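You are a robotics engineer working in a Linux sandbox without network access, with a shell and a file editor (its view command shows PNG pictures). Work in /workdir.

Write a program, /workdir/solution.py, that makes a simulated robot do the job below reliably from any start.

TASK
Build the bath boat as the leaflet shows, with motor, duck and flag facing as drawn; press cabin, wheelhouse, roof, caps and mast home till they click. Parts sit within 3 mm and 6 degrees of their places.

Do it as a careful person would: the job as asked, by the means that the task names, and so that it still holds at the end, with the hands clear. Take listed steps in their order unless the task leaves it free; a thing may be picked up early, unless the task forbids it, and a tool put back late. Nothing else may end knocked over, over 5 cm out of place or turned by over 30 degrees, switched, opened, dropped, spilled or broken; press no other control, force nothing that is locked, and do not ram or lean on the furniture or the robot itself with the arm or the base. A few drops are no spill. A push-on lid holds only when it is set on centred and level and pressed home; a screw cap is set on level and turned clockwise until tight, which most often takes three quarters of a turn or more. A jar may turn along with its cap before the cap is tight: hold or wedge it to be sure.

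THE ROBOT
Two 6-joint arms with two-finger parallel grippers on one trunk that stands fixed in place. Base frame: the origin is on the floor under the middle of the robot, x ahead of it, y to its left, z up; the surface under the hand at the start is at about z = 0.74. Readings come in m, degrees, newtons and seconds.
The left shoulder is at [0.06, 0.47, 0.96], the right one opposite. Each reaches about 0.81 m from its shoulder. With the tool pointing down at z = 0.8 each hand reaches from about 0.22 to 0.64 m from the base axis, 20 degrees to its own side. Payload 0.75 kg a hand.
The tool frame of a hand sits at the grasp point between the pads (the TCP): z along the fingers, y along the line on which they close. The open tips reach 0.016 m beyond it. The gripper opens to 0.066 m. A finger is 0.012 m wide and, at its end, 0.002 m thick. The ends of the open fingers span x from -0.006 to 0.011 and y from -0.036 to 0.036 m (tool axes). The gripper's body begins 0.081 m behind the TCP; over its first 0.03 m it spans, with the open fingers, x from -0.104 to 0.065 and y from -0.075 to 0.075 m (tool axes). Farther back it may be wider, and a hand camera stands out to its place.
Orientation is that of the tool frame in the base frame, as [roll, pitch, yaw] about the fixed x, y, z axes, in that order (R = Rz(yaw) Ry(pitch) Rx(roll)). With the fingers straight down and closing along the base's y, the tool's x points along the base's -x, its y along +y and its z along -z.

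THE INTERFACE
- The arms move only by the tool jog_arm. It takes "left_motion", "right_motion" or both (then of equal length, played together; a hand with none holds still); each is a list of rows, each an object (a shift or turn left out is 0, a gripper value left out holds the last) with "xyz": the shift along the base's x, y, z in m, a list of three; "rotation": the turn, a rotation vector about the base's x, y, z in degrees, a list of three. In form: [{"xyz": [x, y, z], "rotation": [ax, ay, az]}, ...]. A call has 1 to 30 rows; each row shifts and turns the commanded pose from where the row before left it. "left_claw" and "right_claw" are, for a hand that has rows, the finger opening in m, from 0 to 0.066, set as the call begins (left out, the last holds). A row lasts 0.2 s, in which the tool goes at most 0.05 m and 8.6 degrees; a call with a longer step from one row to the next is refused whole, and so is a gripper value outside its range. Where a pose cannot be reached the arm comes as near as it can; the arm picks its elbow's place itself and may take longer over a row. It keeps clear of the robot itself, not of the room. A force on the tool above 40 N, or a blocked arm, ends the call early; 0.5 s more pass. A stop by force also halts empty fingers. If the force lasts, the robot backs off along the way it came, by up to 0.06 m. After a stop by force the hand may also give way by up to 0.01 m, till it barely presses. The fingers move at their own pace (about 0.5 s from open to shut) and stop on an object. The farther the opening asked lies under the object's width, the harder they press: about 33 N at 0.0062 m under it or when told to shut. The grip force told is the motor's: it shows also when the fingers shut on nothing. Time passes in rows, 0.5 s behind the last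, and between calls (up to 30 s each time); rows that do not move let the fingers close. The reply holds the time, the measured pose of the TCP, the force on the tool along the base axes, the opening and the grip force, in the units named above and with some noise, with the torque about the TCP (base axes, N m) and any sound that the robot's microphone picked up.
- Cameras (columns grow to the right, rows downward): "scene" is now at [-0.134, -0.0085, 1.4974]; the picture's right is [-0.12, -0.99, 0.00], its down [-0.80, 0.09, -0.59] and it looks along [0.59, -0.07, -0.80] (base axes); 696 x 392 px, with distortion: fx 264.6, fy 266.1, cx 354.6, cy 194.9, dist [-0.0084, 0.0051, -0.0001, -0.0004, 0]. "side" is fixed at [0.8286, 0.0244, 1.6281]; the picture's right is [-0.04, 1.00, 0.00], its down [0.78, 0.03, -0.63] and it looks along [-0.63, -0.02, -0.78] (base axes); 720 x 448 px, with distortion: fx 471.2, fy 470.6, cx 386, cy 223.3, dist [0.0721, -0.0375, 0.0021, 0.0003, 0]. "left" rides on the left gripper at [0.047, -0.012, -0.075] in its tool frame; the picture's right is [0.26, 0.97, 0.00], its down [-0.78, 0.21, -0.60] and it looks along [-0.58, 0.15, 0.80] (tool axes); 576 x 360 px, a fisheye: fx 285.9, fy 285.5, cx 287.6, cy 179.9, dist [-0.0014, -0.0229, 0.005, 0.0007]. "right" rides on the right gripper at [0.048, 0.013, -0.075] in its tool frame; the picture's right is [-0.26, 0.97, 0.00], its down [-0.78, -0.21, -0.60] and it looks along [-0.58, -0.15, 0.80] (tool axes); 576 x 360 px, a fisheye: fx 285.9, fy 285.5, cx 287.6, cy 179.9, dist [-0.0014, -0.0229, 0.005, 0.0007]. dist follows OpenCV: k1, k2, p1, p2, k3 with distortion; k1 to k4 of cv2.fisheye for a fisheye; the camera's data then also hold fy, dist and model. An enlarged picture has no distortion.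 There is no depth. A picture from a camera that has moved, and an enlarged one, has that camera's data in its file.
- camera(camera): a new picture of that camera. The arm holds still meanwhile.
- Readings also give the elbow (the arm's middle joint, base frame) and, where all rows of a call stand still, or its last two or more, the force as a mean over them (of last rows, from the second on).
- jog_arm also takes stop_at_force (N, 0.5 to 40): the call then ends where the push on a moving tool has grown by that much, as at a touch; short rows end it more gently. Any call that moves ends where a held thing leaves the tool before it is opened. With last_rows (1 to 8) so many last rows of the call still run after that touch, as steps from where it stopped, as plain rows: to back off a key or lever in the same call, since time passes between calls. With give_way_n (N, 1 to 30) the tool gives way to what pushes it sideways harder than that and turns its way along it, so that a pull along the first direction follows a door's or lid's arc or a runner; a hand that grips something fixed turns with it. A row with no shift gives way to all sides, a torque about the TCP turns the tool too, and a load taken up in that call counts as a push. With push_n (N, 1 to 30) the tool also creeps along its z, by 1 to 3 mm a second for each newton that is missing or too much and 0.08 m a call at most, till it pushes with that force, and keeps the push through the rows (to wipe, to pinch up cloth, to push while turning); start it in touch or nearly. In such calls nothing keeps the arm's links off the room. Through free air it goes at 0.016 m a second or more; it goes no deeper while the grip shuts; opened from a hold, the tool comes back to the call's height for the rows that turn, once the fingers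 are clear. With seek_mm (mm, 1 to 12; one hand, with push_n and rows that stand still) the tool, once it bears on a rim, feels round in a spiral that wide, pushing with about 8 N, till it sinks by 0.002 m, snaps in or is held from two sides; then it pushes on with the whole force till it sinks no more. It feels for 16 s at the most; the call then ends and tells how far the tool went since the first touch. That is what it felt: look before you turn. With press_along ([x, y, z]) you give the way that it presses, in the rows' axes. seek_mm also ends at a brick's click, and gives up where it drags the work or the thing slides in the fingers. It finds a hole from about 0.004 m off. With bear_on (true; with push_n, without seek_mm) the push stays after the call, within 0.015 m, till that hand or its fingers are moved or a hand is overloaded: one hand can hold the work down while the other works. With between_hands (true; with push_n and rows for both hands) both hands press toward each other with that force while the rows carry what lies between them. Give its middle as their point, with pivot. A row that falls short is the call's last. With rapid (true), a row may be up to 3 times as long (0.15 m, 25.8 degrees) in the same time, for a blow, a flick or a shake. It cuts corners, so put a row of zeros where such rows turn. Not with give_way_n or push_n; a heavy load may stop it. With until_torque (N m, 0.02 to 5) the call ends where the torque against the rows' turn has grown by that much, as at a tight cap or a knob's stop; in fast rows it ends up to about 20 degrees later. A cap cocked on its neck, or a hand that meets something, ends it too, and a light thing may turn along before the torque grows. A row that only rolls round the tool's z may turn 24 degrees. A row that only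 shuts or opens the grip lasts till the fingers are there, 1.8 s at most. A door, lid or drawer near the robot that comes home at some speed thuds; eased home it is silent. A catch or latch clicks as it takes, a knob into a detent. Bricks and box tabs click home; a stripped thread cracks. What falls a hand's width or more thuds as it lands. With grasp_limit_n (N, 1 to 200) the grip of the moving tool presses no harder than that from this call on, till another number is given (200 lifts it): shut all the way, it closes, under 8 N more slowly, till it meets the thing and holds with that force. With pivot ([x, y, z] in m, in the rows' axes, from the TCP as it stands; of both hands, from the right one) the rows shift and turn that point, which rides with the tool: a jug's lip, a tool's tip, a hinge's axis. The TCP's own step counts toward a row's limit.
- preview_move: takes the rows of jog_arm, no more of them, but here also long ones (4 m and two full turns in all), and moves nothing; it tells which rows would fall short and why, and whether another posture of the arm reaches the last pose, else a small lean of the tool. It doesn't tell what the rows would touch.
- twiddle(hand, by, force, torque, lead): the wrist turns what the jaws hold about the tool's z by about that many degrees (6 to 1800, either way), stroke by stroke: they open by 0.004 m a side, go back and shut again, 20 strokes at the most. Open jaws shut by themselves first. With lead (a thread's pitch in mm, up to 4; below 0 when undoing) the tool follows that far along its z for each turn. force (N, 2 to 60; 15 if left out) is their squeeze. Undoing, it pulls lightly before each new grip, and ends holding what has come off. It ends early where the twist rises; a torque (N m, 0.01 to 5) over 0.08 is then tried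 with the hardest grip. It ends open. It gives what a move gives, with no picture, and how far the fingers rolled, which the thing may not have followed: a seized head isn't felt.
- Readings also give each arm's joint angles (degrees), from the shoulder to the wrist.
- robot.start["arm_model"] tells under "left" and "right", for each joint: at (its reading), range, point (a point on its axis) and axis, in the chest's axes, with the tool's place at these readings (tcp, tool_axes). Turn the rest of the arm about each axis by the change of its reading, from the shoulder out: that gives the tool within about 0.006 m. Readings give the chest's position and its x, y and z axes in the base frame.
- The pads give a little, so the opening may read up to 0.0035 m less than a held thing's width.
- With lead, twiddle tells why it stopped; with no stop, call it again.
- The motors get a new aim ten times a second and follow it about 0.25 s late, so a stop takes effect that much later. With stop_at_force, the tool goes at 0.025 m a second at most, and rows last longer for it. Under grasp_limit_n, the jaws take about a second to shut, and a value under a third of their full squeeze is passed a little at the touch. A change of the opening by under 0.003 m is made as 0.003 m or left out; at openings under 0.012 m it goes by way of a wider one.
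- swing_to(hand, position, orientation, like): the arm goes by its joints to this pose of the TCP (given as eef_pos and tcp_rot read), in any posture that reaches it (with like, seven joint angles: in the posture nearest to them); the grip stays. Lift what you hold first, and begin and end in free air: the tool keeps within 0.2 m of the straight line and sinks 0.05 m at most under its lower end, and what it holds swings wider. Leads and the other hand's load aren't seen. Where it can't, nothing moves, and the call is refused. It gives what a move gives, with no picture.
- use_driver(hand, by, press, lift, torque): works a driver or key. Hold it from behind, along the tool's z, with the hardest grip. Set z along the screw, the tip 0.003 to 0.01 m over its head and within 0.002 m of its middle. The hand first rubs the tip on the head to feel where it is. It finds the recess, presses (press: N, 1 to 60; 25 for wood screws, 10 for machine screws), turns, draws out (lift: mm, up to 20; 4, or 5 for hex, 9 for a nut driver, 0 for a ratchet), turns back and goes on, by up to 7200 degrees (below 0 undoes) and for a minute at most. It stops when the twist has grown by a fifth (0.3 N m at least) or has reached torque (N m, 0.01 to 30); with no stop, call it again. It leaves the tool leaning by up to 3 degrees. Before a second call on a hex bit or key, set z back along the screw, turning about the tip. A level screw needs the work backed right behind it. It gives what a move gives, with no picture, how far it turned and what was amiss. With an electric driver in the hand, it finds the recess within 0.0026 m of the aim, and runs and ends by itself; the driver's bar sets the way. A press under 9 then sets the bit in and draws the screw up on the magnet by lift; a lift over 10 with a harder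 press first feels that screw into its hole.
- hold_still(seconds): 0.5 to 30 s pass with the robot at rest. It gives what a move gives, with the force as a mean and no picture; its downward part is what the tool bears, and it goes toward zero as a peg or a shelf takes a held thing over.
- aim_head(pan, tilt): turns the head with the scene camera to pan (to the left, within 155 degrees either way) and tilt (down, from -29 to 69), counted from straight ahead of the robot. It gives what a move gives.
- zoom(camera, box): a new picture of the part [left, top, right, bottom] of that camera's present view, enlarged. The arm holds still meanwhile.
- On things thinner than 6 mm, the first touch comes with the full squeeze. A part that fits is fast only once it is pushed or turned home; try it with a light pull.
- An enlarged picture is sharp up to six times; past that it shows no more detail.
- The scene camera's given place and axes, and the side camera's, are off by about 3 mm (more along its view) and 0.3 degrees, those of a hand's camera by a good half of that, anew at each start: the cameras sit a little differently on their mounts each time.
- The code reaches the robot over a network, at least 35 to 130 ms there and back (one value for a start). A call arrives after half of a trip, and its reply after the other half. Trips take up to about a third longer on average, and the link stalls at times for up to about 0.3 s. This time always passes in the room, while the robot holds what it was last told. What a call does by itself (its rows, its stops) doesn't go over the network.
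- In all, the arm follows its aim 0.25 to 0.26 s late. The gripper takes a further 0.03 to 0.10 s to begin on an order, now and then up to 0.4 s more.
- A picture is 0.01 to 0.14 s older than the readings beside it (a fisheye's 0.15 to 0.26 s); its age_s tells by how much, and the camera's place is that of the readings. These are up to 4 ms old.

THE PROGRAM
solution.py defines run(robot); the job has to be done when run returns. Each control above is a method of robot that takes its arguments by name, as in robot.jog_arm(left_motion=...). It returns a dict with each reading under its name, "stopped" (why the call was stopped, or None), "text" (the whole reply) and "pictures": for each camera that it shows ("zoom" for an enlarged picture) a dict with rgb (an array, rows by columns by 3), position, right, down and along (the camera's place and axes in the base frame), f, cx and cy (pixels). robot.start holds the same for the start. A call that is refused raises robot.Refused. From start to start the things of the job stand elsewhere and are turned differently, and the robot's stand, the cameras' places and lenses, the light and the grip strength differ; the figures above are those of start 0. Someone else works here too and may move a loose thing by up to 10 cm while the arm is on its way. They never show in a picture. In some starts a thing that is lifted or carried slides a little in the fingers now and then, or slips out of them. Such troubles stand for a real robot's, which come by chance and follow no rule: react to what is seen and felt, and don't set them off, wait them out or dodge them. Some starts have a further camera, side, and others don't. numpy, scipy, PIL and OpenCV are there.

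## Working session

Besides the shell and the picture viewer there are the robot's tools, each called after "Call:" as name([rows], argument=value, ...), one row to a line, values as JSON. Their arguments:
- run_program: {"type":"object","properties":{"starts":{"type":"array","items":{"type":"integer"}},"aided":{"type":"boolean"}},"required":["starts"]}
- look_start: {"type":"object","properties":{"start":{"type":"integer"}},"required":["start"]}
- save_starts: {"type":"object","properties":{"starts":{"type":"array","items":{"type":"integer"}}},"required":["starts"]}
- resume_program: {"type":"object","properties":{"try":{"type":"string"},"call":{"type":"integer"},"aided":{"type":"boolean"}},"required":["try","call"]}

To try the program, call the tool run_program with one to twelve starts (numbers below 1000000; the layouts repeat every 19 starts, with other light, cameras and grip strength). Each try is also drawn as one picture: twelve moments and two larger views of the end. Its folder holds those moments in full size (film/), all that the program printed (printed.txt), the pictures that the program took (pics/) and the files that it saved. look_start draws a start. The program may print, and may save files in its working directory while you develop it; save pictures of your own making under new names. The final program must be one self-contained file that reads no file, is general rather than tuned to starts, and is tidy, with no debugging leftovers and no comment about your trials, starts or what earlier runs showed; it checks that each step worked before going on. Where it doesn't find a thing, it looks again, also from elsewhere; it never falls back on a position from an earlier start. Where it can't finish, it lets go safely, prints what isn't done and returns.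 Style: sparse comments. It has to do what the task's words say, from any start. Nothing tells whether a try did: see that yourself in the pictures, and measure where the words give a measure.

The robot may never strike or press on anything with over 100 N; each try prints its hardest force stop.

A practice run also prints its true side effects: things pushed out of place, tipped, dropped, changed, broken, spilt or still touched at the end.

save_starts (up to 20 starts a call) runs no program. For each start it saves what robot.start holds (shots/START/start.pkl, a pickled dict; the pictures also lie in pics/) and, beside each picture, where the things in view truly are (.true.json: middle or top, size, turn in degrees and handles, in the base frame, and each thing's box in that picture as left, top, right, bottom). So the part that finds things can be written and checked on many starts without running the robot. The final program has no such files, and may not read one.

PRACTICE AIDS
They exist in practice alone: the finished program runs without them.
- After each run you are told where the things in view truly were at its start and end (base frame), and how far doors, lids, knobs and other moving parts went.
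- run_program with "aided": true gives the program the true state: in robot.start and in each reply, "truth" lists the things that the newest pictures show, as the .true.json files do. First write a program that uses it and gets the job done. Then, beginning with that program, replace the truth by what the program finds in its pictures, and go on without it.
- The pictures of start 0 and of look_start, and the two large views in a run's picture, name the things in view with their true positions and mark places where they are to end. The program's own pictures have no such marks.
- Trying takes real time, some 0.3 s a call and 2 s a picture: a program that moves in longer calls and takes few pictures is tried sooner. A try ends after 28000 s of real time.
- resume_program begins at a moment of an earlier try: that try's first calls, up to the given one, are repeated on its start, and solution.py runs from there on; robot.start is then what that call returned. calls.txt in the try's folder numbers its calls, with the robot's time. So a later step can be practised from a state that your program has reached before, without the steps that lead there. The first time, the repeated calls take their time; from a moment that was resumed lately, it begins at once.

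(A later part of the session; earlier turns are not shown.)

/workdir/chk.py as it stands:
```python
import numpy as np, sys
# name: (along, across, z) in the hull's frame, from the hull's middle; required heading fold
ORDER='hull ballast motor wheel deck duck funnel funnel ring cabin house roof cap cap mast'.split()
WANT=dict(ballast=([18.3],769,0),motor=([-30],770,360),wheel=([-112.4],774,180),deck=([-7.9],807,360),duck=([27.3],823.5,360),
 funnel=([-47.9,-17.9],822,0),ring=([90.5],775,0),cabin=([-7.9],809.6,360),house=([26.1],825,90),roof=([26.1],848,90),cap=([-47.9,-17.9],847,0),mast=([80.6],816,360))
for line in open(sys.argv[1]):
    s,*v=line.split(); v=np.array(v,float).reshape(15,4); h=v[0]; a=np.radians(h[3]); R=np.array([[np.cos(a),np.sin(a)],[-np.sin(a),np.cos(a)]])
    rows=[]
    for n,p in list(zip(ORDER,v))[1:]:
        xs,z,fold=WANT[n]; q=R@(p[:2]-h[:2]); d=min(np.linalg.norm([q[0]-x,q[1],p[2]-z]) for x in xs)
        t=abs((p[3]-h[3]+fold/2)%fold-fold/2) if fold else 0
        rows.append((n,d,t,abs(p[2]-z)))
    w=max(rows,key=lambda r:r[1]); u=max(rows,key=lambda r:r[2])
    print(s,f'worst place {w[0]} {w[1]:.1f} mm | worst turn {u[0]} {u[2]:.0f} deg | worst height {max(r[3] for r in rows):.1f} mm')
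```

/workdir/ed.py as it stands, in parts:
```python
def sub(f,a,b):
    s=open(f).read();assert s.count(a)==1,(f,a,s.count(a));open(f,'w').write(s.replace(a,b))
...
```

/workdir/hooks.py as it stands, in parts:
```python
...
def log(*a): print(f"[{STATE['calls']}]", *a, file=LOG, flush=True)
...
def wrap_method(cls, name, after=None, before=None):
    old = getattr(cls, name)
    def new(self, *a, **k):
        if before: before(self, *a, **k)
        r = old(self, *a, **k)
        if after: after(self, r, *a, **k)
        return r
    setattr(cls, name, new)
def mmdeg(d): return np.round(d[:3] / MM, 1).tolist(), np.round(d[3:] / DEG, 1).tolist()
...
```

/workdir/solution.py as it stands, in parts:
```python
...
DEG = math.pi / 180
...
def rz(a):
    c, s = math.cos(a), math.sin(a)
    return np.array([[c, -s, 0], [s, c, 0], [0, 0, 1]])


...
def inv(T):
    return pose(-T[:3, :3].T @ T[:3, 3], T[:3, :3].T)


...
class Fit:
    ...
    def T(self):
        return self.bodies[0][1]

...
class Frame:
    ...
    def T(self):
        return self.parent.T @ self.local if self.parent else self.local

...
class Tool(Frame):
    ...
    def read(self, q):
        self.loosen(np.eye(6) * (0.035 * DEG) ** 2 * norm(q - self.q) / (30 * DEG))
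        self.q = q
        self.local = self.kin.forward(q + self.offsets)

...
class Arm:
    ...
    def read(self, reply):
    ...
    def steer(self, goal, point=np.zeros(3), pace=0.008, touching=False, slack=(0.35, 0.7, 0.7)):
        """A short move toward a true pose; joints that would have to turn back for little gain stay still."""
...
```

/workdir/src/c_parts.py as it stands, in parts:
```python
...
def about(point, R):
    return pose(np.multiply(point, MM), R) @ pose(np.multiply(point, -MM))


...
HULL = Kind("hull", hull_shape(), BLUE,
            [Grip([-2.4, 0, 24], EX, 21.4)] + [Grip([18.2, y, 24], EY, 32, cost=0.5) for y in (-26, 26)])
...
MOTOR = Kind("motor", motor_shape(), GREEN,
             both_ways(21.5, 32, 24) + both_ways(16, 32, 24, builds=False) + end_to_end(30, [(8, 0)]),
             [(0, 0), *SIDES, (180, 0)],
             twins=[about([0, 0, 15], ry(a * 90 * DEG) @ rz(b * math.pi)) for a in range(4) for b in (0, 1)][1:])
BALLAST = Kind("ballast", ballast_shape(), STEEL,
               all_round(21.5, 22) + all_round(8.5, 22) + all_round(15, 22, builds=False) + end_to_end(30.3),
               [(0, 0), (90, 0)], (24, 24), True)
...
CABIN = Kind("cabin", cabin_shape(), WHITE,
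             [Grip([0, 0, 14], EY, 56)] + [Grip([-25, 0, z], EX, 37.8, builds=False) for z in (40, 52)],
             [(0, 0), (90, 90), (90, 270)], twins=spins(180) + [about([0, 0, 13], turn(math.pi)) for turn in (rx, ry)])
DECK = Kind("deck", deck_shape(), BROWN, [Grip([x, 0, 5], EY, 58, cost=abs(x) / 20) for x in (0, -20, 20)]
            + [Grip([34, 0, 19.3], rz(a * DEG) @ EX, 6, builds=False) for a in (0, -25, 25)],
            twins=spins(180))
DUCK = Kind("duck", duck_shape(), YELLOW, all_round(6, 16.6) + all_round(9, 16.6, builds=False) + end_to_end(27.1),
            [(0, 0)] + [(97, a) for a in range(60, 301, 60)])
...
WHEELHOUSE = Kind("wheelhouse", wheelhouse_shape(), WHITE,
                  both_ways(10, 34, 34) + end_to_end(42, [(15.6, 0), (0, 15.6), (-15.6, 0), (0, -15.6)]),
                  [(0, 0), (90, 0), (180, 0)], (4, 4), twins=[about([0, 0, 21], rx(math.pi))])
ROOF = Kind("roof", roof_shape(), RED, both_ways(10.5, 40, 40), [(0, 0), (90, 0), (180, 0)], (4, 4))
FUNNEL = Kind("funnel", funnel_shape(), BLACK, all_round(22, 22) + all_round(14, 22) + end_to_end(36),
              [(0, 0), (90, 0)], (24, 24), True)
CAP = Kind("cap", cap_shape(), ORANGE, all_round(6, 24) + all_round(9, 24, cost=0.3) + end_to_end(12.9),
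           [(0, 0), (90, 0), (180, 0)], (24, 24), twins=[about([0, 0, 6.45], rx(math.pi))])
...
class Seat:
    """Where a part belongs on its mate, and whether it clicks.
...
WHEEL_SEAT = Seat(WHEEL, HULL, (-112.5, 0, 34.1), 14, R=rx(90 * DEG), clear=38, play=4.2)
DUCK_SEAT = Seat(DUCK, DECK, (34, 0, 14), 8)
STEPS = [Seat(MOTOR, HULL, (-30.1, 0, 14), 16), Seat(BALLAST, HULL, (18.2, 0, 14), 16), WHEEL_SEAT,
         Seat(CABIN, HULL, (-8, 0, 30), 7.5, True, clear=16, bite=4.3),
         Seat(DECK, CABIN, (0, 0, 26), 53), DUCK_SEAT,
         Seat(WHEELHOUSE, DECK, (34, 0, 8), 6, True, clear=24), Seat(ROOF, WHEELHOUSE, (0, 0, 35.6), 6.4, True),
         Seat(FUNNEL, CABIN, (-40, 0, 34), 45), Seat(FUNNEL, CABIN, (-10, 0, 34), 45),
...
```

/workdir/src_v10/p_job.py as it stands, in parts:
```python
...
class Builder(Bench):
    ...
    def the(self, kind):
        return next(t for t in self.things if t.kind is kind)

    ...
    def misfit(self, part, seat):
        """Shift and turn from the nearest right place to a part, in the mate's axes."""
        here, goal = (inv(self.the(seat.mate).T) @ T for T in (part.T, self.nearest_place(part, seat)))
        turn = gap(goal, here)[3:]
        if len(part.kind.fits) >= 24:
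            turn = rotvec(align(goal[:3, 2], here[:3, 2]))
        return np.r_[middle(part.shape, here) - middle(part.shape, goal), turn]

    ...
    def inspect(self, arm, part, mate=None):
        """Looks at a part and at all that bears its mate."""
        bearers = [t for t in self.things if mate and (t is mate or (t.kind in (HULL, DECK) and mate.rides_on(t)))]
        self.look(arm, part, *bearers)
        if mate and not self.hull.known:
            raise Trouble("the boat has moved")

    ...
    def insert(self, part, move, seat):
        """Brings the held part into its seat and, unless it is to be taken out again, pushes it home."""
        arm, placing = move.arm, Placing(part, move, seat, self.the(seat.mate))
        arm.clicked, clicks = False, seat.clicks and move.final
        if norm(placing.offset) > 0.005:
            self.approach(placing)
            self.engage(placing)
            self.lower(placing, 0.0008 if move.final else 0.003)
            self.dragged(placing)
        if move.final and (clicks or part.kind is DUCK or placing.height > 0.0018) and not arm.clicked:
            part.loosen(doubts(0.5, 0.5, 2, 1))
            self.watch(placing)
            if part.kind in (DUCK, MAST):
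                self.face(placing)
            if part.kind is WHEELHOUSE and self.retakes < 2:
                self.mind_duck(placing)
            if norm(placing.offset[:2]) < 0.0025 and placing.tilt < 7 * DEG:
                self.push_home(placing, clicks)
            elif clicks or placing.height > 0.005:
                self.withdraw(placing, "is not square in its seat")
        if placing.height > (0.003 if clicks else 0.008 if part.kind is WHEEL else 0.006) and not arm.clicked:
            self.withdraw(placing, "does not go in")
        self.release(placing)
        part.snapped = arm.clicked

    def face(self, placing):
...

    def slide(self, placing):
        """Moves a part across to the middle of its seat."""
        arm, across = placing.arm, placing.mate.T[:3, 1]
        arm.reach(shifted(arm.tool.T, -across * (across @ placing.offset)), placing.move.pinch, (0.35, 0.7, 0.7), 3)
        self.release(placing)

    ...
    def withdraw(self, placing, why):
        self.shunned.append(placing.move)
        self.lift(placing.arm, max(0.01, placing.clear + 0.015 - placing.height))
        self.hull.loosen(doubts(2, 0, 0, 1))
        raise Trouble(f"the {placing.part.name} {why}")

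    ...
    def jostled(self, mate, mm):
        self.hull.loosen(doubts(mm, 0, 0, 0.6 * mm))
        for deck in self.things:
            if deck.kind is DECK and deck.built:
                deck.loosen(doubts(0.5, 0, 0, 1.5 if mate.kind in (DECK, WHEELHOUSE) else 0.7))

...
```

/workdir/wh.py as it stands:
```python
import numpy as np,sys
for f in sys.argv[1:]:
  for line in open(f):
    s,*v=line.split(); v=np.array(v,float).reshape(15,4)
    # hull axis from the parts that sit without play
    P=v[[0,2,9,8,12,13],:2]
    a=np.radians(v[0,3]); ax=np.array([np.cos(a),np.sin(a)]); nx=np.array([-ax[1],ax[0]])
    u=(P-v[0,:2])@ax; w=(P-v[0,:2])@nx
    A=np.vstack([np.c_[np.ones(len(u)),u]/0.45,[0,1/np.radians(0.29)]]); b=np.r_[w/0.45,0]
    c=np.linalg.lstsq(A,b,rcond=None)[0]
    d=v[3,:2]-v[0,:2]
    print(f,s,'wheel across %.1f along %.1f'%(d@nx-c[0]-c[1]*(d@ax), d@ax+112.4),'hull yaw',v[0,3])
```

View /tmp/why.png

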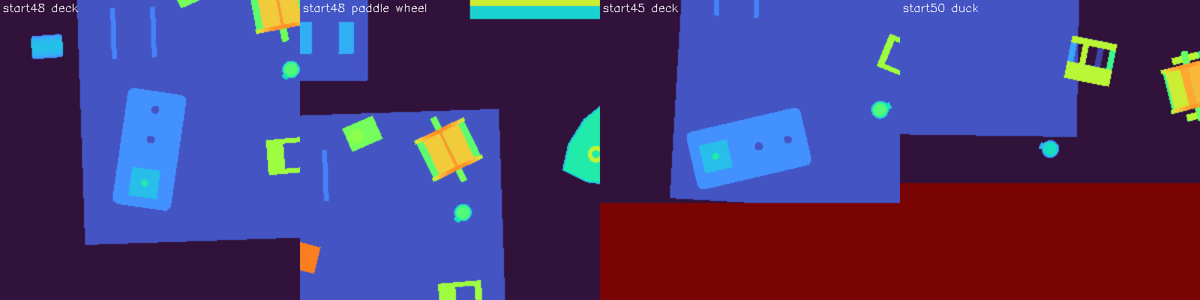

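```bash
cd /workdir && export OMP_NUM_THREADS=1 OPENBLAS_NUM_THREADS=1 && python3 - <<'E'
from ed import *
f='src/c_parts.py'
sub(f,'''DUCK_SEAT = Seat(DUCK, DECK, (34, 0, 14), 8)
''','''DECK_SEAT = Seat(DECK, CABIN, (0, 0, 26), 53)
DUCK_SEAT = Seat(DUCK, DECK, (34, 0, 14), 8)
''')
sub(f,'''         Seat(CABIN, HULL, (-8, 0, 30), 7.5, True, clear=16, bite=4.3),
         Seat(DECK, CABIN, (0, 0, 26), 53), DUCK_SEAT,
''','''         Seat(CABIN, HULL, (-8, 0, 30), 7.5, True, clear=16, bite=4.3), DECK_SEAT, DUCK_SEAT,
''')
f='src/p_job.py'
sub(f,'''            self.withdraw(placing, "does not go in")
''','''            self.withdraw(placing, "does not go in")
        if part.kind is ROOF and arm.clicked:
            self.straighten_deck(placing)
''')
sub(f,'''    def slide(self, placing):
''','''    def straighten_deck(self, placing):
        """The deck can turn a little about its posts; the roof, once it is fast, is a handle to turn it back."""
        arm, deck = placing.arm, self.the(DECK)
        for _ in range(2):
            self.inspect(arm, placing.part, placing.mate)
            turn = self.misfit(deck, DECK_SEAT)[5]
            if abs(turn) < DEG:
                return
            back = about([-25, 0, 0], rz(-turn))
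            arm.steer(deck.T @ back @ inv(deck.T) @ arm.tool.T, placing.point, 0.004, True, (0.35, 0.7, 0.3))
            deck.local = deck.local @ back
            self.jostled(placing.mate, 1.0)

    def slide(self, placing):
''')
E
cat > exp/ends.py <<'E'
FORCE = [False]
_gc = grasp_costs
def grasp_costs(arm, grasps, poses, relief, **k):
    table = _gc(arm, grasps, poses, relief, **k)
    if FORCE[0] and len(poses) == 1 and 'seated' not in k:
        table[:, np.abs(grasps.T[:, 2, 1]) < 0.9] = np.inf
    return table
_nm = Builder.next_move
def next_move(self, part, seat):
    if not self.hold and part.kind in (MOTOR, BALLAST, DUCK, WHEELHOUSE, FUNNEL, CAP) and abs(part.T[2, 2]) < 0.5 and not getattr(part, 'forced', 0):
        FORCE[0] = True
        move = _nm(self, part, seat)
        FORCE[0] = False
        log('FORCED ends', part.name, bool(move))
        if move: return move
    return _nm(self, part, seat)
Builder.next_move = next_move
_gr = Builder.grasped
def grasped(self, part, move):
    part.forced = 1
    return _gr(self, part, move)
Builder.grasped = grasped
def more():
    wrap_method(Builder, 'straighten_deck', lambda s, r, pl: log('STRAIGHT done', *mmdeg(s.misfit(s.the(DECK), DECK_SEAT))), lambda s, pl: log('STRAIGHT', *mmdeg(s.misfit(s.the(DECK), DECK_SEAT))))
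MORE_HOOKS = [more]
E
grep -n -A16 "def wrap_method" hooks.py; grep -n "MORE_HOOKS" hooks.py; ./mk.sh exp/ends.py; python3 -c "exec(open('solution.py').read())"
```

```text
23:def wrap_method(cls, name, after=None, before=None):
24-    old = getattr(cls, name)
25-    def new(self, *a, **k):
26-        if before: before(self, *a, **k)
27-        r = old(self, *a, **k)
28-        if after: after(self, r, *a, **k)
29-        return r
30-    setattr(cls, name, new)
31-def mmdeg(d): return np.round(d[:3] / MM, 1).tolist(), np.round(d[3:] / DEG, 1).tolist()
32-def after_follow(s, r, path, pace=0.04, touching=False):
33-    e = gap(s.kin.forward(path[-1]), s.kin.forward(s.tool.q))
34-    log(f"  {s.name[0]} go p{np.round(s.tool.T[:3, 3], 4).tolist()} off", *mmdeg(e), 'F', np.round(s.force).astype(int).tolist(), f'w{s.width * 1000:.1f}',
35-        'T' * touching, 'q', np.round(s.tool.q / DEG).astype(int).tolist() if pace > .02 else ''.join('-0+'[int(round(t)) + 1] for t in s.taken))
36-wrap_method(Arm, 'follow', after_follow)
37-SENDS = []
38-def before_send(s, orders, **k): STATE['pre'] = (s.order, s.tool.q, s.sag, time.process_time())
39-def after_send(s, r, orders, **k): SENDS.append(dict(arm=s.name, call=STATE['calls'], pre=STATE['pre'], orders=np.array(orders), q=s.tool.q, force=s.force, t=STATE['reply']['time_s'], held=s.held and s.held.name, opts=k, want=STATE.pop('want', None)))
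143:for extra in globals().get('MORE_HOOKS', []): extra()
```

Call:
run_program(starts=[100,91,94,96,93,68])

```text
start 100: the program ran to its end; ended at 1677 s after 955 calls; force stops 0; side effects: none; picture: runs/040_start100/film.png
truly, at the start (base frame, m): toy boat hull middle [0.452, 0.014, 0.763], turned -126.0 degrees; ballast weight middle [0.55, 0.243, 0.763], turned 125.0 degrees; clockwork motor middle [0.515, 0.162, 0.752], turned 169.0 degrees; paddle wheel middle [0.498, 0.391, 0.775], turned -87.0 degrees; upper deck middle [0.329, 0.358, 0.759], turned -87.0 degrees; duck captain middle [0.607, 0.184, 0.749], turned -69.0 degrees; boat funnel middle [0.407, -0.23, 0.766], turned -81.0 degrees; boat funnel middle [0.339, -0.392, 0.766], turned 166.0 degrees; toy life ring middle [0.405, -0.397, 0.753], turned -124.0 degrees; boat cabin middle [0.419, 0.362, 0.787], turned -87.0 degrees; wheelhouse middle [0.352, 0.259, 0.765], turned -21.0 degrees; wheelhouse roof middle [0.347, -0.332, 0.755], turned 116.0 degrees; funnel cap middle [0.524, -0.303, 0.754], turned -164.0 degrees; funnel cap middle [0.466, -0.397, 0.754], turned 42.0 degrees; flag mast middle [0.556, -0.426, 0.748], turned -67.0 degrees; boat parts board middle [0.426, 0.317, 0.747], turned -87.0 degrees
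truly, at the end (base frame, m): toy boat hull middle [0.328, -0.005, 0.763], turned -88.0 degrees; ballast weight middle [0.329, -0.024, 0.769], turned -175.0 degrees; clockwork motor middle [0.328, 0.024, 0.77], turned -88.0 degrees; paddle wheel middle [0.326, 0.107, 0.774], turned -88.0 degrees; upper deck middle [0.328, 0.002, 0.807], turned -88.0 degrees; duck captain middle [0.329, -0.032, 0.824], turned -87.0 degrees; boat funnel middle [0.327, 0.042, 0.822], turned -86.0 degrees; boat funnel middle [0.328, 0.012, 0.822], turned -120.0 degrees; toy life ring middle [0.332, -0.096, 0.775], turned -27.0 degrees; boat cabin middle [0.328, 0.002, 0.81], turned -88.0 degrees; wheelhouse middle [0.329, -0.032, 0.825], turned 91.0 degrees; wheelhouse roof middle [0.329, -0.032, 0.848], turned -179.0 degrees; funnel cap middle [0.328, 0.012, 0.847], turned -48.0 degrees; funnel cap middle [0.327, 0.042, 0.847], turned 27.0 degrees; flag mast middle [0.331, -0.086, 0.816], turned -88.0 degrees; boat parts board middle [0.426, 0.317, 0.747], turned -87.0 degrees
done 14 calls 955 looks 152 real 1559s cpu 121s

start 91: the program ran to its end; ended at 1698 s after 994 calls; force stops 0; side effects: none; picture: runs/040_start91/film.png
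truly, at the start (base frame, m): toy boat hull middle [0.339, 0.02, 0.763], turned 159.0 degrees; ballast weight middle [0.377, 0.249, 0.763], turned -20.0 degrees; clockwork motor middle [0.482, 0.231, 0.752], turned -137.0 degrees; paddle wheel middle [0.402, 0.439, 0.775], turned -93.0 degrees; upper deck middle [0.231, 0.423, 0.759], turned -93.0 degrees; duck captain middle [0.477, 0.335, 0.749], turned -57.0 degrees; boat funnel middle [0.491, -0.22, 0.751], turned 105.0 degrees; boat funnel middle [0.353, -0.13, 0.766], turned 127.0 degrees; toy life ring middle [0.39, -0.204, 0.753], turned 127.0 degrees; boat cabin middle [0.321, 0.418, 0.787], turned -93.0 degrees; wheelhouse middle [0.269, 0.259, 0.765], turned -156.0 degrees; wheelhouse roof middle [0.265, -0.326, 0.755], turned 93.0 degrees; funnel cap middle [0.341, -0.359, 0.751], turned 66.0 degrees; funnel cap middle [0.308, -0.176, 0.754], turned -70.0 degrees; flag mast middle [0.237, -0.158, 0.754], turned -2.0 degrees; boat trim board middle [0.324, -0.227, 0.752], turned -82.0 degrees
truly, at the end (base frame, m): toy boat hull middle [0.328, 0.003, 0.763], turned -30.0 degrees; ballast weight middle [0.344, -0.006, 0.769], turned 11.0 degrees; clockwork motor middle [0.302, 0.017, 0.77], turned -30.0 degrees; paddle wheel middle [0.231, 0.058, 0.774], turned 150.0 degrees; upper deck middle [0.321, 0.006, 0.807], turned -31.0 degrees; duck captain middle [0.351, -0.012, 0.824], turned -32.0 degrees; boat funnel middle [0.313, 0.012, 0.822], turned 12.0 degrees; boat funnel middle [0.287, 0.027, 0.822], turned 157.0 degrees; toy life ring middle [0.407, -0.042, 0.775], turned 153.0 degrees; boat cabin middle [0.321, 0.006, 0.81], turned -30.0 degrees; wheelhouse middle [0.35, -0.012, 0.825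], turned 149.0 degrees; wheelhouse roof middle [0.35, -0.012, 0.848], turned 59.0 degrees; funnel cap middle [0.313, 0.011, 0.847], turned -59.0 degrees; funnel cap middle [0.287, 0.026, 0.847], turned -98.0 degrees; flag mast middle [0.398, -0.038, 0.816], turned -30.0 degrees; boat parts board middle [0.323, 0.373, 0.747], turned -93.0 degrees
done 14 calls 994 looks 161 real 1605s cpu 123s

start 94: the program ran to its end; ended at 1440 s after 895 calls; force stops 0; side effects: none; picture: runs/040_start94/film.png
truly, at the start (base frame, m): toy boat hull middle [0.426, -0.05, 0.763], turned -124.0 degrees; ballast weight middle [0.37, 0.183, 0.763], turned 87.0 degrees; clockwork motor middle [0.424, 0.293, 0.764], turned 22.0 degrees; paddle wheel middle [0.367, 0.39, 0.775], turned 13.0 degrees; upper deck middle [0.228, 0.367, 0.759], turned -97.0 degrees; duck captain middle [0.474, 0.336, 0.75], turned -85.0 degrees; boat funnel middle [0.316, -0.248, 0.766], turned -91.0 degrees; boat funnel middle [0.421, -0.45, 0.766], turned 8.0 degrees; toy life ring middle [0.269, -0.373, 0.753], turned 100.0 degrees; boat cabin middle [0.292, 0.227, 0.776], turned 21.0 degrees; wheelhouse middle [0.467, 0.138, 0.757], turned 122.0 degrees; wheelhouse roof middle [0.312, -0.464, 0.753], turned -168.0 degrees; funnel cap middle [0.351, -0.29, 0.754], turned 51.0 degrees; funnel cap middle [0.351, -0.36, 0.754], turned -56.0 degrees; flag mast middle [0.239, -0.224, 0.754], turned 25.0 degrees; boat parts board middle [0.317, 0.311, 0.747], turned -97.0 degrees
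truly, at the end (base frame, m): toy boat hull middle [0.272, -0.027, 0.763], turned -89.0 degrees; ballast weight middle [0.273, -0.045, 0.769], turned 141.0 degrees; clockwork motor middle [0.272, 0.003, 0.77], turned -89.0 degrees; paddle wheel middle [0.27, 0.085, 0.774], turned -89.0 degrees; upper deck middle [0.272, -0.019, 0.807], turned -89.0 degrees; duck captain middle [0.273, -0.055, 0.824], turned -86.0 degrees; boat funnel middle [0.272, 0.021, 0.822], turned -63.0 degrees; boat funnel middle [0.271, -0.01, 0.822], turned 24.0 degrees; toy life ring middle [0.274, -0.116, 0.775], turned -178.0 degrees; boat cabin middle [0.272, -0.019, 0.81], turned -89.0 degrees; wheelhouse middle [0.273, -0.053, 0.825], turned -89.0 degrees; wheelhouse roof middle [0.273, -0.053, 0.848], turned -89.0 degrees; funnel cap middle [0.271, 0.021, 0.847], turned 62.0 degrees; funnel cap middle [0.272, -0.009, 0.847], turned -23.0 degrees; flag mast middle [0.274, -0.107, 0.816], turned -88.0 degrees; boat trim board middle [0.319, -0.331, 0.752], turned -90.0 degrees
done 14 calls 895 looks 146 real 1400s cpu 81s

start 96: the program ran to its end; ended at 1523 s after 885 calls; force stops 0; side effects: none; picture: runs/040_start96/film.png
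truly, at the start (base frame, m): toy boat hull middle [0.501, -0.048, 0.763], turned 120.0 degrees; ballast weight middle [0.445, 0.139, 0.751], turned 173.0 degrees; clockwork motor middle [0.562, 0.182, 0.752], turned 64.0 degrees; paddle wheel middle [0.53, 0.287, 0.775], turned 56.0 degrees; upper deck middle [0.329, 0.348, 0.759], turned -97.0 degrees; duck captain middle [0.451, 0.22, 0.761], turned 68.0 degrees; boat funnel middle [0.423, -0.225, 0.766], turned -109.0 degrees; boat funnel middle [0.531, -0.359, 0.766], turned 65.0 degrees; toy life ring middle [0.357, -0.217, 0.75], turned -98.0 degrees; boat cabin middle [0.418, 0.338, 0.787], turned -97.0 degrees; wheelhouse middle [0.334, 0.179, 0.765], turned -86.0 degrees; wheelhouse roof middle [0.448, -0.451, 0.755], turned -137.0 degrees; funnel cap middle [0.508, -0.304, 0.754], turned 3.0 degrees; funnel cap middle [0.565, -0.416, 0.752], turned 109.0 degrees; flag mast middle [0.46, -0.339, 0.754], turned 117.0 degrees; boat trim board middle [0.418, -0.347, 0.752], turned -86.0 degrees
truly, at the end (base frame, m): toy boat hull middle [0.321, -0.013, 0.763], turned -89.0 degrees; ballast weight middle [0.322, -0.032, 0.769], turned -156.0 degrees; clockwork motor middle [0.321, 0.016, 0.77], turned -89.0 degrees; paddle wheel middle [0.318, 0.099, 0.774], turned -89.0 degrees; upper deck middle [0.321, -0.005, 0.807], turned -89.0 degrees; duck captain middle [0.322, -0.04, 0.824], turned -88.0 degrees; boat funnel middle [0.32, 0.034, 0.822], turned -94.0 degrees; boat funnel middle [0.321, 0.004, 0.822], turned 53.0 degrees; toy life ring middle [0.323, -0.104, 0.775], turned 62.0 degrees; boat cabin middle [0.321, -0.006, 0.81], turned -89.0 degrees; wheelhouse middle [0.322, -0.039, 0.825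], turned 91.0 degrees; wheelhouse roof middle [0.322, -0.039, 0.848], turned 1.0 degrees; funnel cap middle [0.32, 0.034, 0.847], turned 155.0 degrees; funnel cap middle [0.321, 0.004, 0.847], turned 178.0 degrees; flag mast middle [0.323, -0.094, 0.816], turned -88.0 degrees; boat trim board middle [0.418, -0.347, 0.752], turned -86.0 degrees
done 14 calls 885 looks 142 real 1436s cpu 119s

start 93: the program ran to its end; ended at 1874 s after 1100 calls; force stops 0; side effects: none; picture: runs/040_start93/film.png
truly, at the start (base frame, m): toy boat hull middle [0.457, 0.022, 0.763], turned 1.0 degrees; ballast weight middle [0.586, 0.272, 0.751], turned 90.0 degrees; clockwork motor middle [0.444, 0.255, 0.764], turned 144.0 degrees; paddle wheel middle [0.505, 0.395, 0.775], turned -90.0 degrees; upper deck middle [0.335, 0.37, 0.759], turned -90.0 degrees; duck captain middle [0.488, 0.444, 0.761], turned 163.0 degrees; boat funnel middle [0.54, -0.128, 0.751], turned -2.0 degrees; boat funnel middle [0.516, -0.448, 0.751], turned 174.0 degrees; toy life ring middle [0.392, -0.401, 0.753], turned 47.0 degrees; boat cabin middle [0.425, 0.369, 0.787], turned -90.0 degrees; wheelhouse middle [0.372, 0.251, 0.765], turned 65.0 degrees; wheelhouse roof middle [0.376, -0.182, 0.755], turned 58.0 degrees; funnel cap middle [0.375, -0.337, 0.754], turned -164.0 degrees; funnel cap middle [0.525, -0.209, 0.754], turned 128.0 degrees; flag mast middle [0.356, -0.276, 0.754], turned 27.0 degrees; boat trim board middle [0.43, -0.285, 0.752], turned -90.0 degrees
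truly, at the end (base frame, m): toy boat hull middle [0.346, 0.002, 0.763], turned -90.0 degrees; ballast weight middle [0.346, -0.017, 0.769], turned -139.0 degrees; clockwork motor middle [0.347, 0.031, 0.77], turned -90.0 degrees; paddle wheel middle [0.346, 0.114, 0.774], turned -90.0 degrees; upper deck middle [0.346, 0.009, 0.807], turned -91.0 degrees; duck captain middle [0.345, -0.026, 0.823], turned -90.0 degrees; boat funnel middle [0.346, 0.048, 0.822], turned 27.0 degrees; boat funnel middle [0.346, 0.019, 0.822], turned -99.0 degrees; toy life ring middle [0.347, -0.088, 0.775], turned 122.0 degrees; boat cabin middle [0.346, 0.009, 0.809], turned -90.0 degrees; wheelhouse middle [0.345, -0.025, 0.825], turned 90.0 degrees; wheelhouse roof middle [0.345, -0.025, 0.848], turned 90.0 degrees; funnel cap middle [0.346, 0.019, 0.847], turned 115.0 degrees; funnel cap middle [0.346, 0.049, 0.847], turned 151.0 degrees; flag mast middle [0.346, -0.079, 0.816], turned -88.0 degrees; boat parts board middle [0.43, 0.324, 0.747], turned -90.0 degrees
done 15 calls 1100 looks 175 real 1868s cpu 229s

start 68: the program ran to its end; ended at 1337 s after 784 calls; force stops 0; side effects: none; picture: runs/040_start68/film.png
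truly, at the start (base frame, m): toy boat hull middle [0.409, -0.047, 0.763], turned 171.0 degrees; ballast weight middle [0.406, 0.185, 0.763], turned -13.0 degrees; clockwork motor middle [0.457, 0.12, 0.764], turned 43.0 degrees; paddle wheel middle [0.507, 0.4, 0.766], turned -145.0 degrees; upper deck middle [0.285, 0.27, 0.759], turned -90.0 degrees; duck captain middle [0.454, 0.21, 0.761], turned -93.0 degrees; boat funnel middle [0.522, -0.522, 0.755], turned -104.0 degrees; boat funnel middle [0.446, -0.442, 0.766], turned 17.0 degrees; toy life ring middle [0.327, -0.515, 0.752], turned -123.0 degrees; boat cabin middle [0.375, 0.27, 0.787], turned -90.0 degrees; wheelhouse middle [0.531, 0.197, 0.762], turned 1.0 degrees; wheelhouse roof middle [0.375, -0.289, 0.755], turned -60.0 degrees; funnel cap middle [0.332, -0.415, 0.754], turned 30.0 degrees; funnel cap middle [0.296, -0.362, 0.754], turned -49.0 degrees; flag mast middle [0.43, -0.315, 0.754], turned 148.0 degrees; boat parts board middle [0.38, 0.225, 0.747], turned -90.0 degrees
truly, at the end (base frame, m): toy boat hull middle [0.287, -0.049, 0.763], turned -91.0 degrees; ballast weight middle [0.287, -0.068, 0.769], turned -137.0 degrees; clockwork motor middle [0.288, -0.019, 0.77], turned -91.0 degrees; paddle wheel middle [0.29, 0.063, 0.774], turned 89.0 degrees; upper deck middle [0.287, -0.042, 0.807], turned -91.0 degrees; duck captain middle [0.287, -0.077, 0.824], turned -91.0 degrees; boat funnel middle [0.287, -0.031, 0.822], turned -112.0 degrees; boat funnel middle [0.288, -0.002, 0.822], turned 33.0 degrees; toy life ring middle [0.285, -0.14, 0.775], turned 105.0 degrees; boat cabin middle [0.287, -0.042, 0.81], turned -91.0 degrees; wheelhouse middle [0.287, -0.076, 0.825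], turned 89.0 degrees; wheelhouse roof middle [0.287, -0.076, 0.848], turned 0.0 degrees; funnel cap middle [0.287, -0.032, 0.847], turned 120.0 degrees; funnel cap middle [0.288, -0.002, 0.847], turned -33.0 degrees; flag mast middle [0.285, -0.13, 0.816], turned -90.0 degrees; boat trim board middle [0.378, -0.391, 0.752], turned -96.0 degrees
done 14 calls 784 looks 125 real 1298s cpu 96s
```

```bash
cd /workdir && cat > e040.txt <<'E'
100 328 -5 763 -88 329 -24 769 -175 328 24 770 -88 326 107 774 -88 328 2 807 -88 329 -32 824 -87 327 42 822 -86 328 12 822 -120 332 -96 775 -27 328 2 810 -88 329 -32 825 91 329 -32 848 -179 328 12 847 -48 327 42 847 27 331 -86 816 -88
91 328 3 763 -30 344 -6 769 11 302 17 770 -30 231 58 774 150 321 6 807 -31 351 -12 824 -32 313 12 822 12 287 27 822 157 407 -42 775 153 321 6 810 -30 350 -12 825 149 350 -12 848 59 313 11 847 -59 287 26 847 -98 398 -38 816 -30
94 272 -27 763 -89 273 -45 769 141 272 3 770 -89 270 85 774 -89 272 -19 807 -89 273 -55 824 -86 272 21 822 -63 271 -10 822 24 274 -116 775 -178 272 -19 810 -89 273 -53 825 -89 273 -53 848 -89 271 21 847 62 272 -9 847 -23 274 -107 816 -88
96 321 -13 763 -89 322 -32 769 -156 321 16 770 -89 318 99 774 -89 321 -5 807 -89 322 -40 824 -88 320 34 822 -94 321 4 822 53 323 -104 775 62 321 -6 810 -89 322 -39 825 91 322 -39 848 1 320 34 847 155 321 4 847 178 323 -94 816 -88
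93 346 2 763 -90 346 -17 769 -139 347 31 770 -90 346 114 774 -90 346 9 807 -91 345 -26 823 -90 346 48 822 27 346 19 822 -99 347 -88 775 122 346 9 809 -90 345 -25 825 90 345 -25 848 90 346 19 847 115 346 49 847 151 346 -79 816 -88
68 287 -49 763 -91 287 -68 769 -137 288 -19 770 -91 290 63 774 89 287 -42 807 -91 287 -77 824 -91 287 -31 822 -112 288 -2 822 33 285 -140 775 105 287 -42 810 -91 287 -76 825 89 287 -76 848 0 287 -32 847 120 288 -2 847 -33 285 -130 816 -90
E
python3 chk.py e040.txt; python3 wh.py e040.txt; for d in runs/040_*; do echo "== $d"; grep -E "FORCED|STRAIGHT|TROUBLE|FAILED" $d/log.txt | cut -c1-150; done
```

```text
100 worst place wheel 2.0 mm | worst turn duck 1 deg | worst height 0.5 mm
91 worst place house 2.0 mm | worst turn duck 2 deg | worst height 0.5 mm
94 worst place ring 1.5 mm | worst turn duck 3 deg | worst height 0.5 mm
96 worst place motor 1.1 mm | worst turn duck 1 deg | worst height 0.5 mm
93 worst place funnel 1.9 mm | worst turn mast 2 deg | worst height 0.6 mm
68 worst place wheel 1.1 mm | worst turn roof 1 deg | worst height 0.5 mm
e040.txt 100 wheel across 1.4 along 0.4 hull yaw -88.0
e040.txt 91 wheel across 0.2 along 0.9 hull yaw -30.0
e040.txt 94 wheel across -0.1 along 0.4 hull yaw -89.0
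e040.txt 96 wheel across -1.1 along 0.4 hull yaw -89.0
e040.txt 93 wheel across 0.0 along 0.4 hull yaw -90.0
e040.txt 68 wheel across 0.8 along 0.4 hull yaw -91.0
== runs/040_start100
[95] FORCED ends motor True
[295] TROUBLE the cabin has slid in the fingers
[392] FORCED ends duck True
[495] FORCED ends wheelhouse True
[602] STRAIGHT [-0.2, 0.3, 0.2] [-0.0, -0.1, -0.4]
[603] STRAIGHT done [-0.4, 0.3, 0.2] [-0.0, -0.1, -0.3]
[707] TROUBLE the cap is not where it was
== runs/040_start68
[338] FORCED ends wheelhouse True
[451] STRAIGHT [0.7, -0.0, 0.2] [-0.1, -0.1, -0.4]
[452] STRAIGHT done [0.8, -0.1, 0.2] [-0.1, -0.1, -0.3]
[497] FORCED ends funnel False
== runs/040_start91
[90] FORCED ends motor True
[285] TROUBLE the cabin has slid in the fingers
[414] FORCED ends duck False
[485] FORCED ends wheelhouse True
[593] STRAIGHT [0.4, 0.1, -0.1] [-0.2, 0.0, -0.6]
[594] STRAIGHT done [0.6, -0.5, -0.1] [-0.1, 0.0, -1.0]
[636] FORCED ends funnel True
== runs/040_start93
[92] TROUBLE the motor is not where it was
[186] FORCED ends ballast False
[452] FORCED ends wheelhouse True
[575] STRAIGHT [0.1, -0.8, 0.3] [-0.1, -0.3, -1.6]
[578] STRAIGHT done [0.7, -0.6, 0.3] [-0.2, -0.3, -0.7]
[583] FORCED ends funnel True
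[673] FORCED ends funnel True
[922] TROUBLE the mast is not where it was
== runs/040_start94
[357] FORCED ends duck False
[434] FORCED ends wheelhouse True
[602] STRAIGHT [0.8, -0.8, -0.0] [0.1, -0.2, -1.7]
[605] STRAIGHT done [0.3, 0.5, 0.0] [0.1, -0.2, -0.1]
== runs/040_start96
[85] FORCED ends motor True
[192] FORCED ends ballast True
[465] FORCED ends wheelhouse True
[581] STRAIGHT [0.3, -0.1, 0.1] [-0.0, -0.2, -0.5]
[582] STRAIGHT done [-0.0, 0.2, 0.1] [-0.0, -0.2, -0.2]
```

View /workdir/runs/040_start100/film.png

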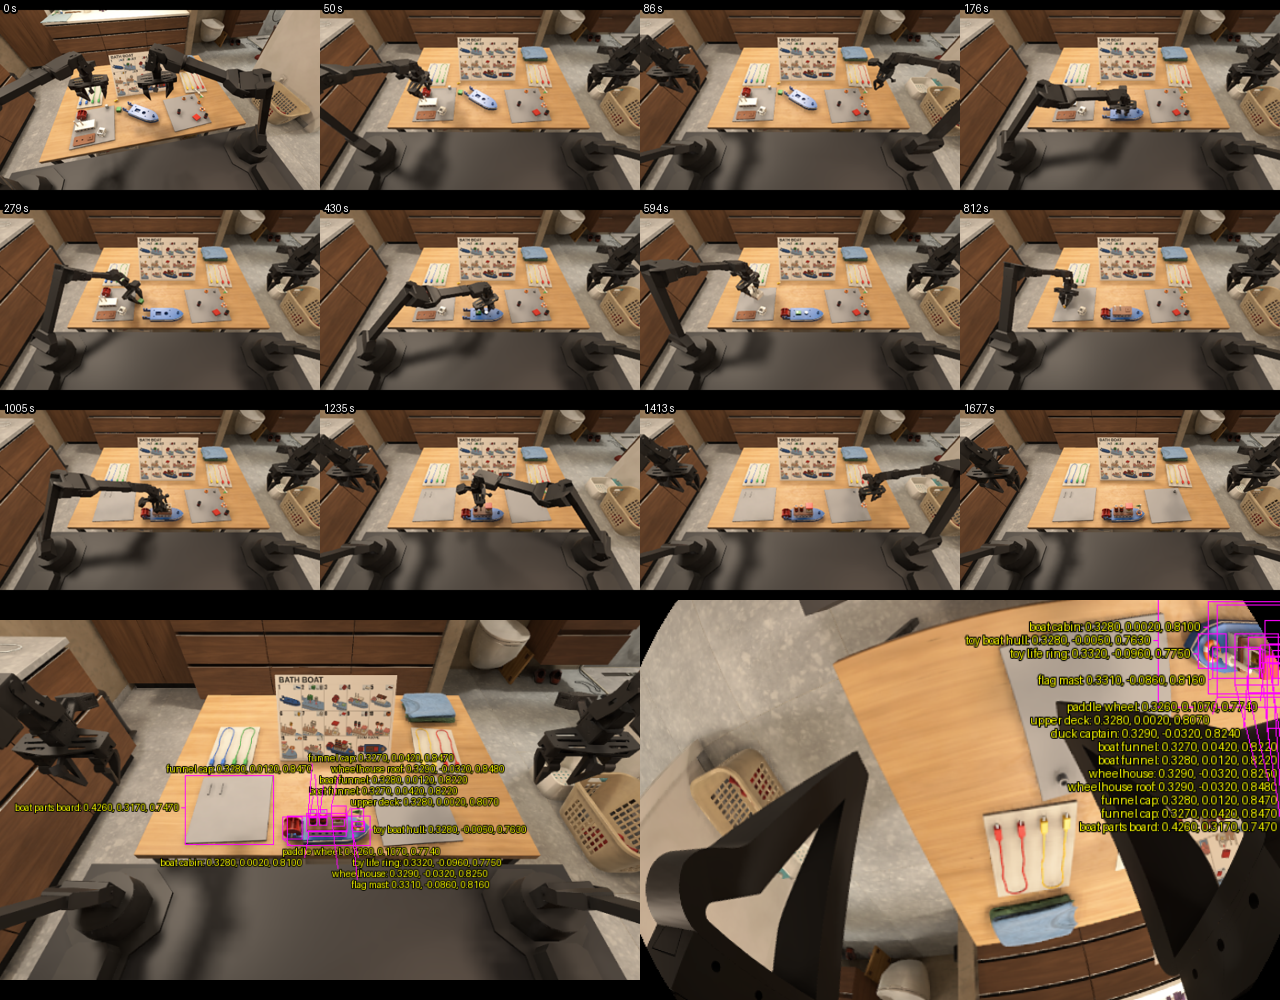

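```bash
cd /workdir && grep -E "STEP|TROUBLE|PLAN|SITS" runs/040_start93/log.txt | tail -32 | cut -c1-160; echo; grep -n -B14 -A6 "TROUBLE the mast" runs/040_start93/log.txt | cut -c1-170; echo;  grep -n -B12 -A8 "TROUBLE the cabin" runs/040_start100/log.txt | cut -c1-170
```

```text
[798] SITS cap False [256.9, 180.1, -92.2] [-0.2, -0.3, -0.0]
[798] PLAN cap right final True cost 1.4 lean 10->10 w24 goal [0.34, 0.048, 0.841]  t 0
[798] SITS cap False [256.9, 180.1, -92.2] [-0.2, -0.3, -0.0]
[841] STEP 11 cap call 841
[841] SITS cap False [356.7, 28.5, -92.3] [-0.3, -0.2, -0.0]
[841] PLAN cap right final True cost 1.0 lean 0->0 w24 goal [0.341, 0.018, 0.841]  t 0
[841] SITS cap False [356.7, 28.5, -92.3] [-0.3, -0.2, -0.0]
[883] STEP 12 life ring call 883
[883] SITS life ring False [310.6, 47.1, -20.8] [0.0, -0.4, -0.0]
[883] PLAN life ring right final True cost 1.2 lean 0->0 w36 goal [0.339, -0.093, 0.77]  t 0
[883] SITS life ring False [310.6, 47.1, -20.8] [0.0, -0.4, -0.0]
[918] SITS life ring True [-0.6, 0.0, 0.5] [0.0, -0.4, -0.0]
[918] STEP 13 mast call 918
[918] SITS mast False [222.1, -136.7, -60.4] [58.0, -38.7, -17.1]
[918] PLAN mast right final False cost 9.0 lean 42->22 w17 goal [0.384, -0.303, 0.76]  t 0
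[922] TROUBLE the mast is not where it was
[977] SITS mast False [190.6, 9.4, -58.0] [97.5, 59.7, 131.0]
[977] PLAN mast right final True cost 3.9 lean 52->30 w17 goal [0.34, -0.092, 0.77]  t 0
[977] SITS mast False [190.6, 9.4, -58.0] [97.5, 59.7, 131.0]
[980] SITS mast False [194.8, 8.9, -54.8] [91.6, 71.9, 114.2]
[980] PLAN mast right final True cost 4.6 lean 60->30 w17 goal [0.34, -0.092, 0.77]  t 0
[980] SITS mast False [194.8, 8.9, -54.8] [91.6, 71.9, 114.2]
[984] SITS mast False [196.3, 7.3, -60.6] [73.6, 81.2, 102.1]
[984] PLAN mast right final False cost 5.3 lean 40->50 w17 goal [0.34, -0.092, 0.77]  t 0
[1024] SITS mast False [0.3, 2.4, 2.3] [-1.3, 0.5, -16.5]
[1024] PLAN mast right final True cost 0.0 lean 1->0 w17 goal [0.34, -0.088, 0.77]  t 0
[1024] SITS mast False [0.3, 2.4, 2.3] [-1.3, 0.5, -16.5]
[1076] STEP 2 paddle wheel call 1076
[1076] SITS paddle wheel True [0.5, 1.8, -0.3] [-0.2, -0.0, 0.0]
[1076] PLAN paddle wheel left final True cost 0.5 lean 4->0 w44 goal [0.341, 0.114, 0.774]  t 0
[1076] SITS paddle wheel True [0.5, 1.8, -0.3] [-0.2, -0.0, 0.0]
[1098] SITS paddle wheel True [-0.1, -0.5, -0.2] [-0.1, 0.0, 0.2]

2240-[918] PUT done, snapped False
2241-[918] SITS life ring True [-0.6, 0.0, 0.5] [0.0, -0.4, -0.0]
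2242-[918] STEP 13 mast call 918
2243-[918] SITS mast False [222.1, -136.7, -60.4] [58.0, -38.7, -17.1]
2244-[918] PLAN mast right final False cost 9.0 lean 42->22 w17 goal [0.384, -0.303, 0.76]  t 0
2245-[918] PICK mast
2246-[919]   r go p[0.3409, -0.0853, 0.8712] off [0.6, 0.8, 1.1] [0.0, -0.1, 0.1] F [-1, 0, -6] w66.0  q [54, 30, 83, 0, 64, -31]
2247-[920]   r go p[0.2115, -0.3184, 0.8749] off [-0.4, -5.8, 5.2] [-2.3, -2.1, 0.4] F [9, 3, -5] w66.0  q [20, 3, 136, 29, 69, 51]
2248-[921]   r go p[0.2092, -0.3129, 0.8559] off [-3.0, -0.5, 0.9] [-0.8, -0.2, -0.4] F [1, 1, 5] w66.0  q [20, 8, 136, 32, 66, 47]
2249-[921]   LOOK 146 r ['mast']
2250-[922]     fit mast         BAD e0.05 p-1.1 n300 m17 [3.6, -21.0, -0.2] [-0.6, 1.5, -3.8]
2251-[922]     fit mast         BAD e0.05 p-1.0 n300 m11 [6.7, -19.7, 1.3] [-1.8, -4.0, 3.5]
2252-[922]     find_again mast False
2253-[922] LOSE mast
2254:[922] TROUBLE the mast is not where it was
2255-[923]   r go p[0.2153, -0.3104, 0.9557] off [6.0, 2.6, -0.2] [0.3, 0.1, 0.3] F [0, 1, -7] w66.0  q [20, -6, 128, 30, 85, 59]
2256-[924]   r go p[0.2538, -0.4584, 1.084] off [3.8, 1.4, 3.8] [1.4, 0.6, 1.4] F [2, 1, -6] w66.0  q [2, -31, 114, 1, 94, 6]
2257-[938]   search mast True [0.226, -0.047, 0.751] tilt 82
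2258-[939]   l go p[0.2752, 0.0565, 1.0122] off [-3.5, -1.8, -9.1] [0.3, 0.9, -0.5] F [-6, 12, -4] w65.9  q [-62, 23, 67, -1, 90, 0]
2259-[940]   l go p[0.2762, 0.0602, 0.9185] off [-2.5, 1.9, -2.8] [0.2, 0.3, -0.3] F [1, -2, 4] w65.9  q [-62, 25, 82, 0, 73, 0]
2260-[941]   l grip 66.0 -> 65.9 F [1, -2, 4] 0.0

683-[291]   l go p[0.4241, 0.3551, 0.7928] off [2.5, -0.8, 2.0] [0.1, -0.1, 0.1] F [2, 0, -7] w54.9  q 0-0-++
684-[291]       miss [-2.5, 0.9, -2.0] [-0.1, -0.0, -0.1] 
685-[291] PUT cabin
686-[292]   l go p[0.4271, 0.3563, 0.8441] off [2.9, 1.2, -1.0] [0.3, 0.2, 0.4] F [-2, 0, -7] w54.9  q [-17, 19, 109, 0, 56, 71]
687-[293]   l go p[0.3314, -0.0003, 0.8382] off [-1.6, 0.3, -7.0] [-0.2, -0.3, 0.5] F [-9, 16, -1] w54.9  q [-59, 46, 62, 0, 74, 30]
688-[294]   l go p[0.3327, -0.0018, 0.8294] off [-0.3, -1.2, -0.8] [-0.3, -0.4, 0.0] F [-8, 14, 1] w54.9  q [-59, 47, 61, 0, 73, 31]
689-[294]   LOOK 46 l ['cabin', 'hull']
690-[295]     fit cabin        ok  e0.43 p0.0 n300 m0 [-0.0, 0.0, 0.0] [0.0, 0.0, -0.0]
691-[295]     turn_to cabin [-0.6, 0.3, 25.8] [1.0, -179.5, 1.5]
692-[295]     fit cabin        BAD e0.17 p0.5 n300 m3 [-2.0, -0.7, -0.5] [-2.0, 3.2, 0.4]
693-[295]     = cabin at [0.3332, 0.0021, 0.7932] yaw -89.7 tilt 179.0 sd [1.5, 1.5, 1.5] [4.0, 4.0, 8.0]
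694-[295]     in hand [0.4, -0.1, -26.9] [179.3, 0.3, 0.2] offset [1.5, -4.5, 62.9] tilt 178.9
695:[295] TROUBLE the cabin has slid in the fingers
696-[296]   l grip 0.0 -> 54.9 F [-9, 15, 0] 32.9
697-[296] SITS cabin False [4.9, 2.5, -16.1] [-178.9, 0.3, -0.6]
698-[296] NOPLAN cabin
699-[296] LETGO
700-[296] SETDOWN cabin
701-[297]   l go p[0.3326, -0.0015, 0.8886] off [-0.5, 0.6, -0.0] [0.3, 0.3, -0.4] F [-1, 2, -6] w54.9  q [-59, 44, 56, 0, 82, 31]
702-[298]   l go p[0.4517, 0.3111, 0.8948] off [4.5, -0.3, 6.0] [1.3, -1.7, 0.0] F [12, -6, -1] w54.9  q [-22, 18, 98, 2, 64, -83]
703-[299]   l go p[0.4474, 0.3119, 0.8543] off [0.2, 0.4, 0.6] [0.3, -0.5, -0.3] F [2, -2, 4] w54.9  q [-22, 22, 101, 0, 58, -81]
```

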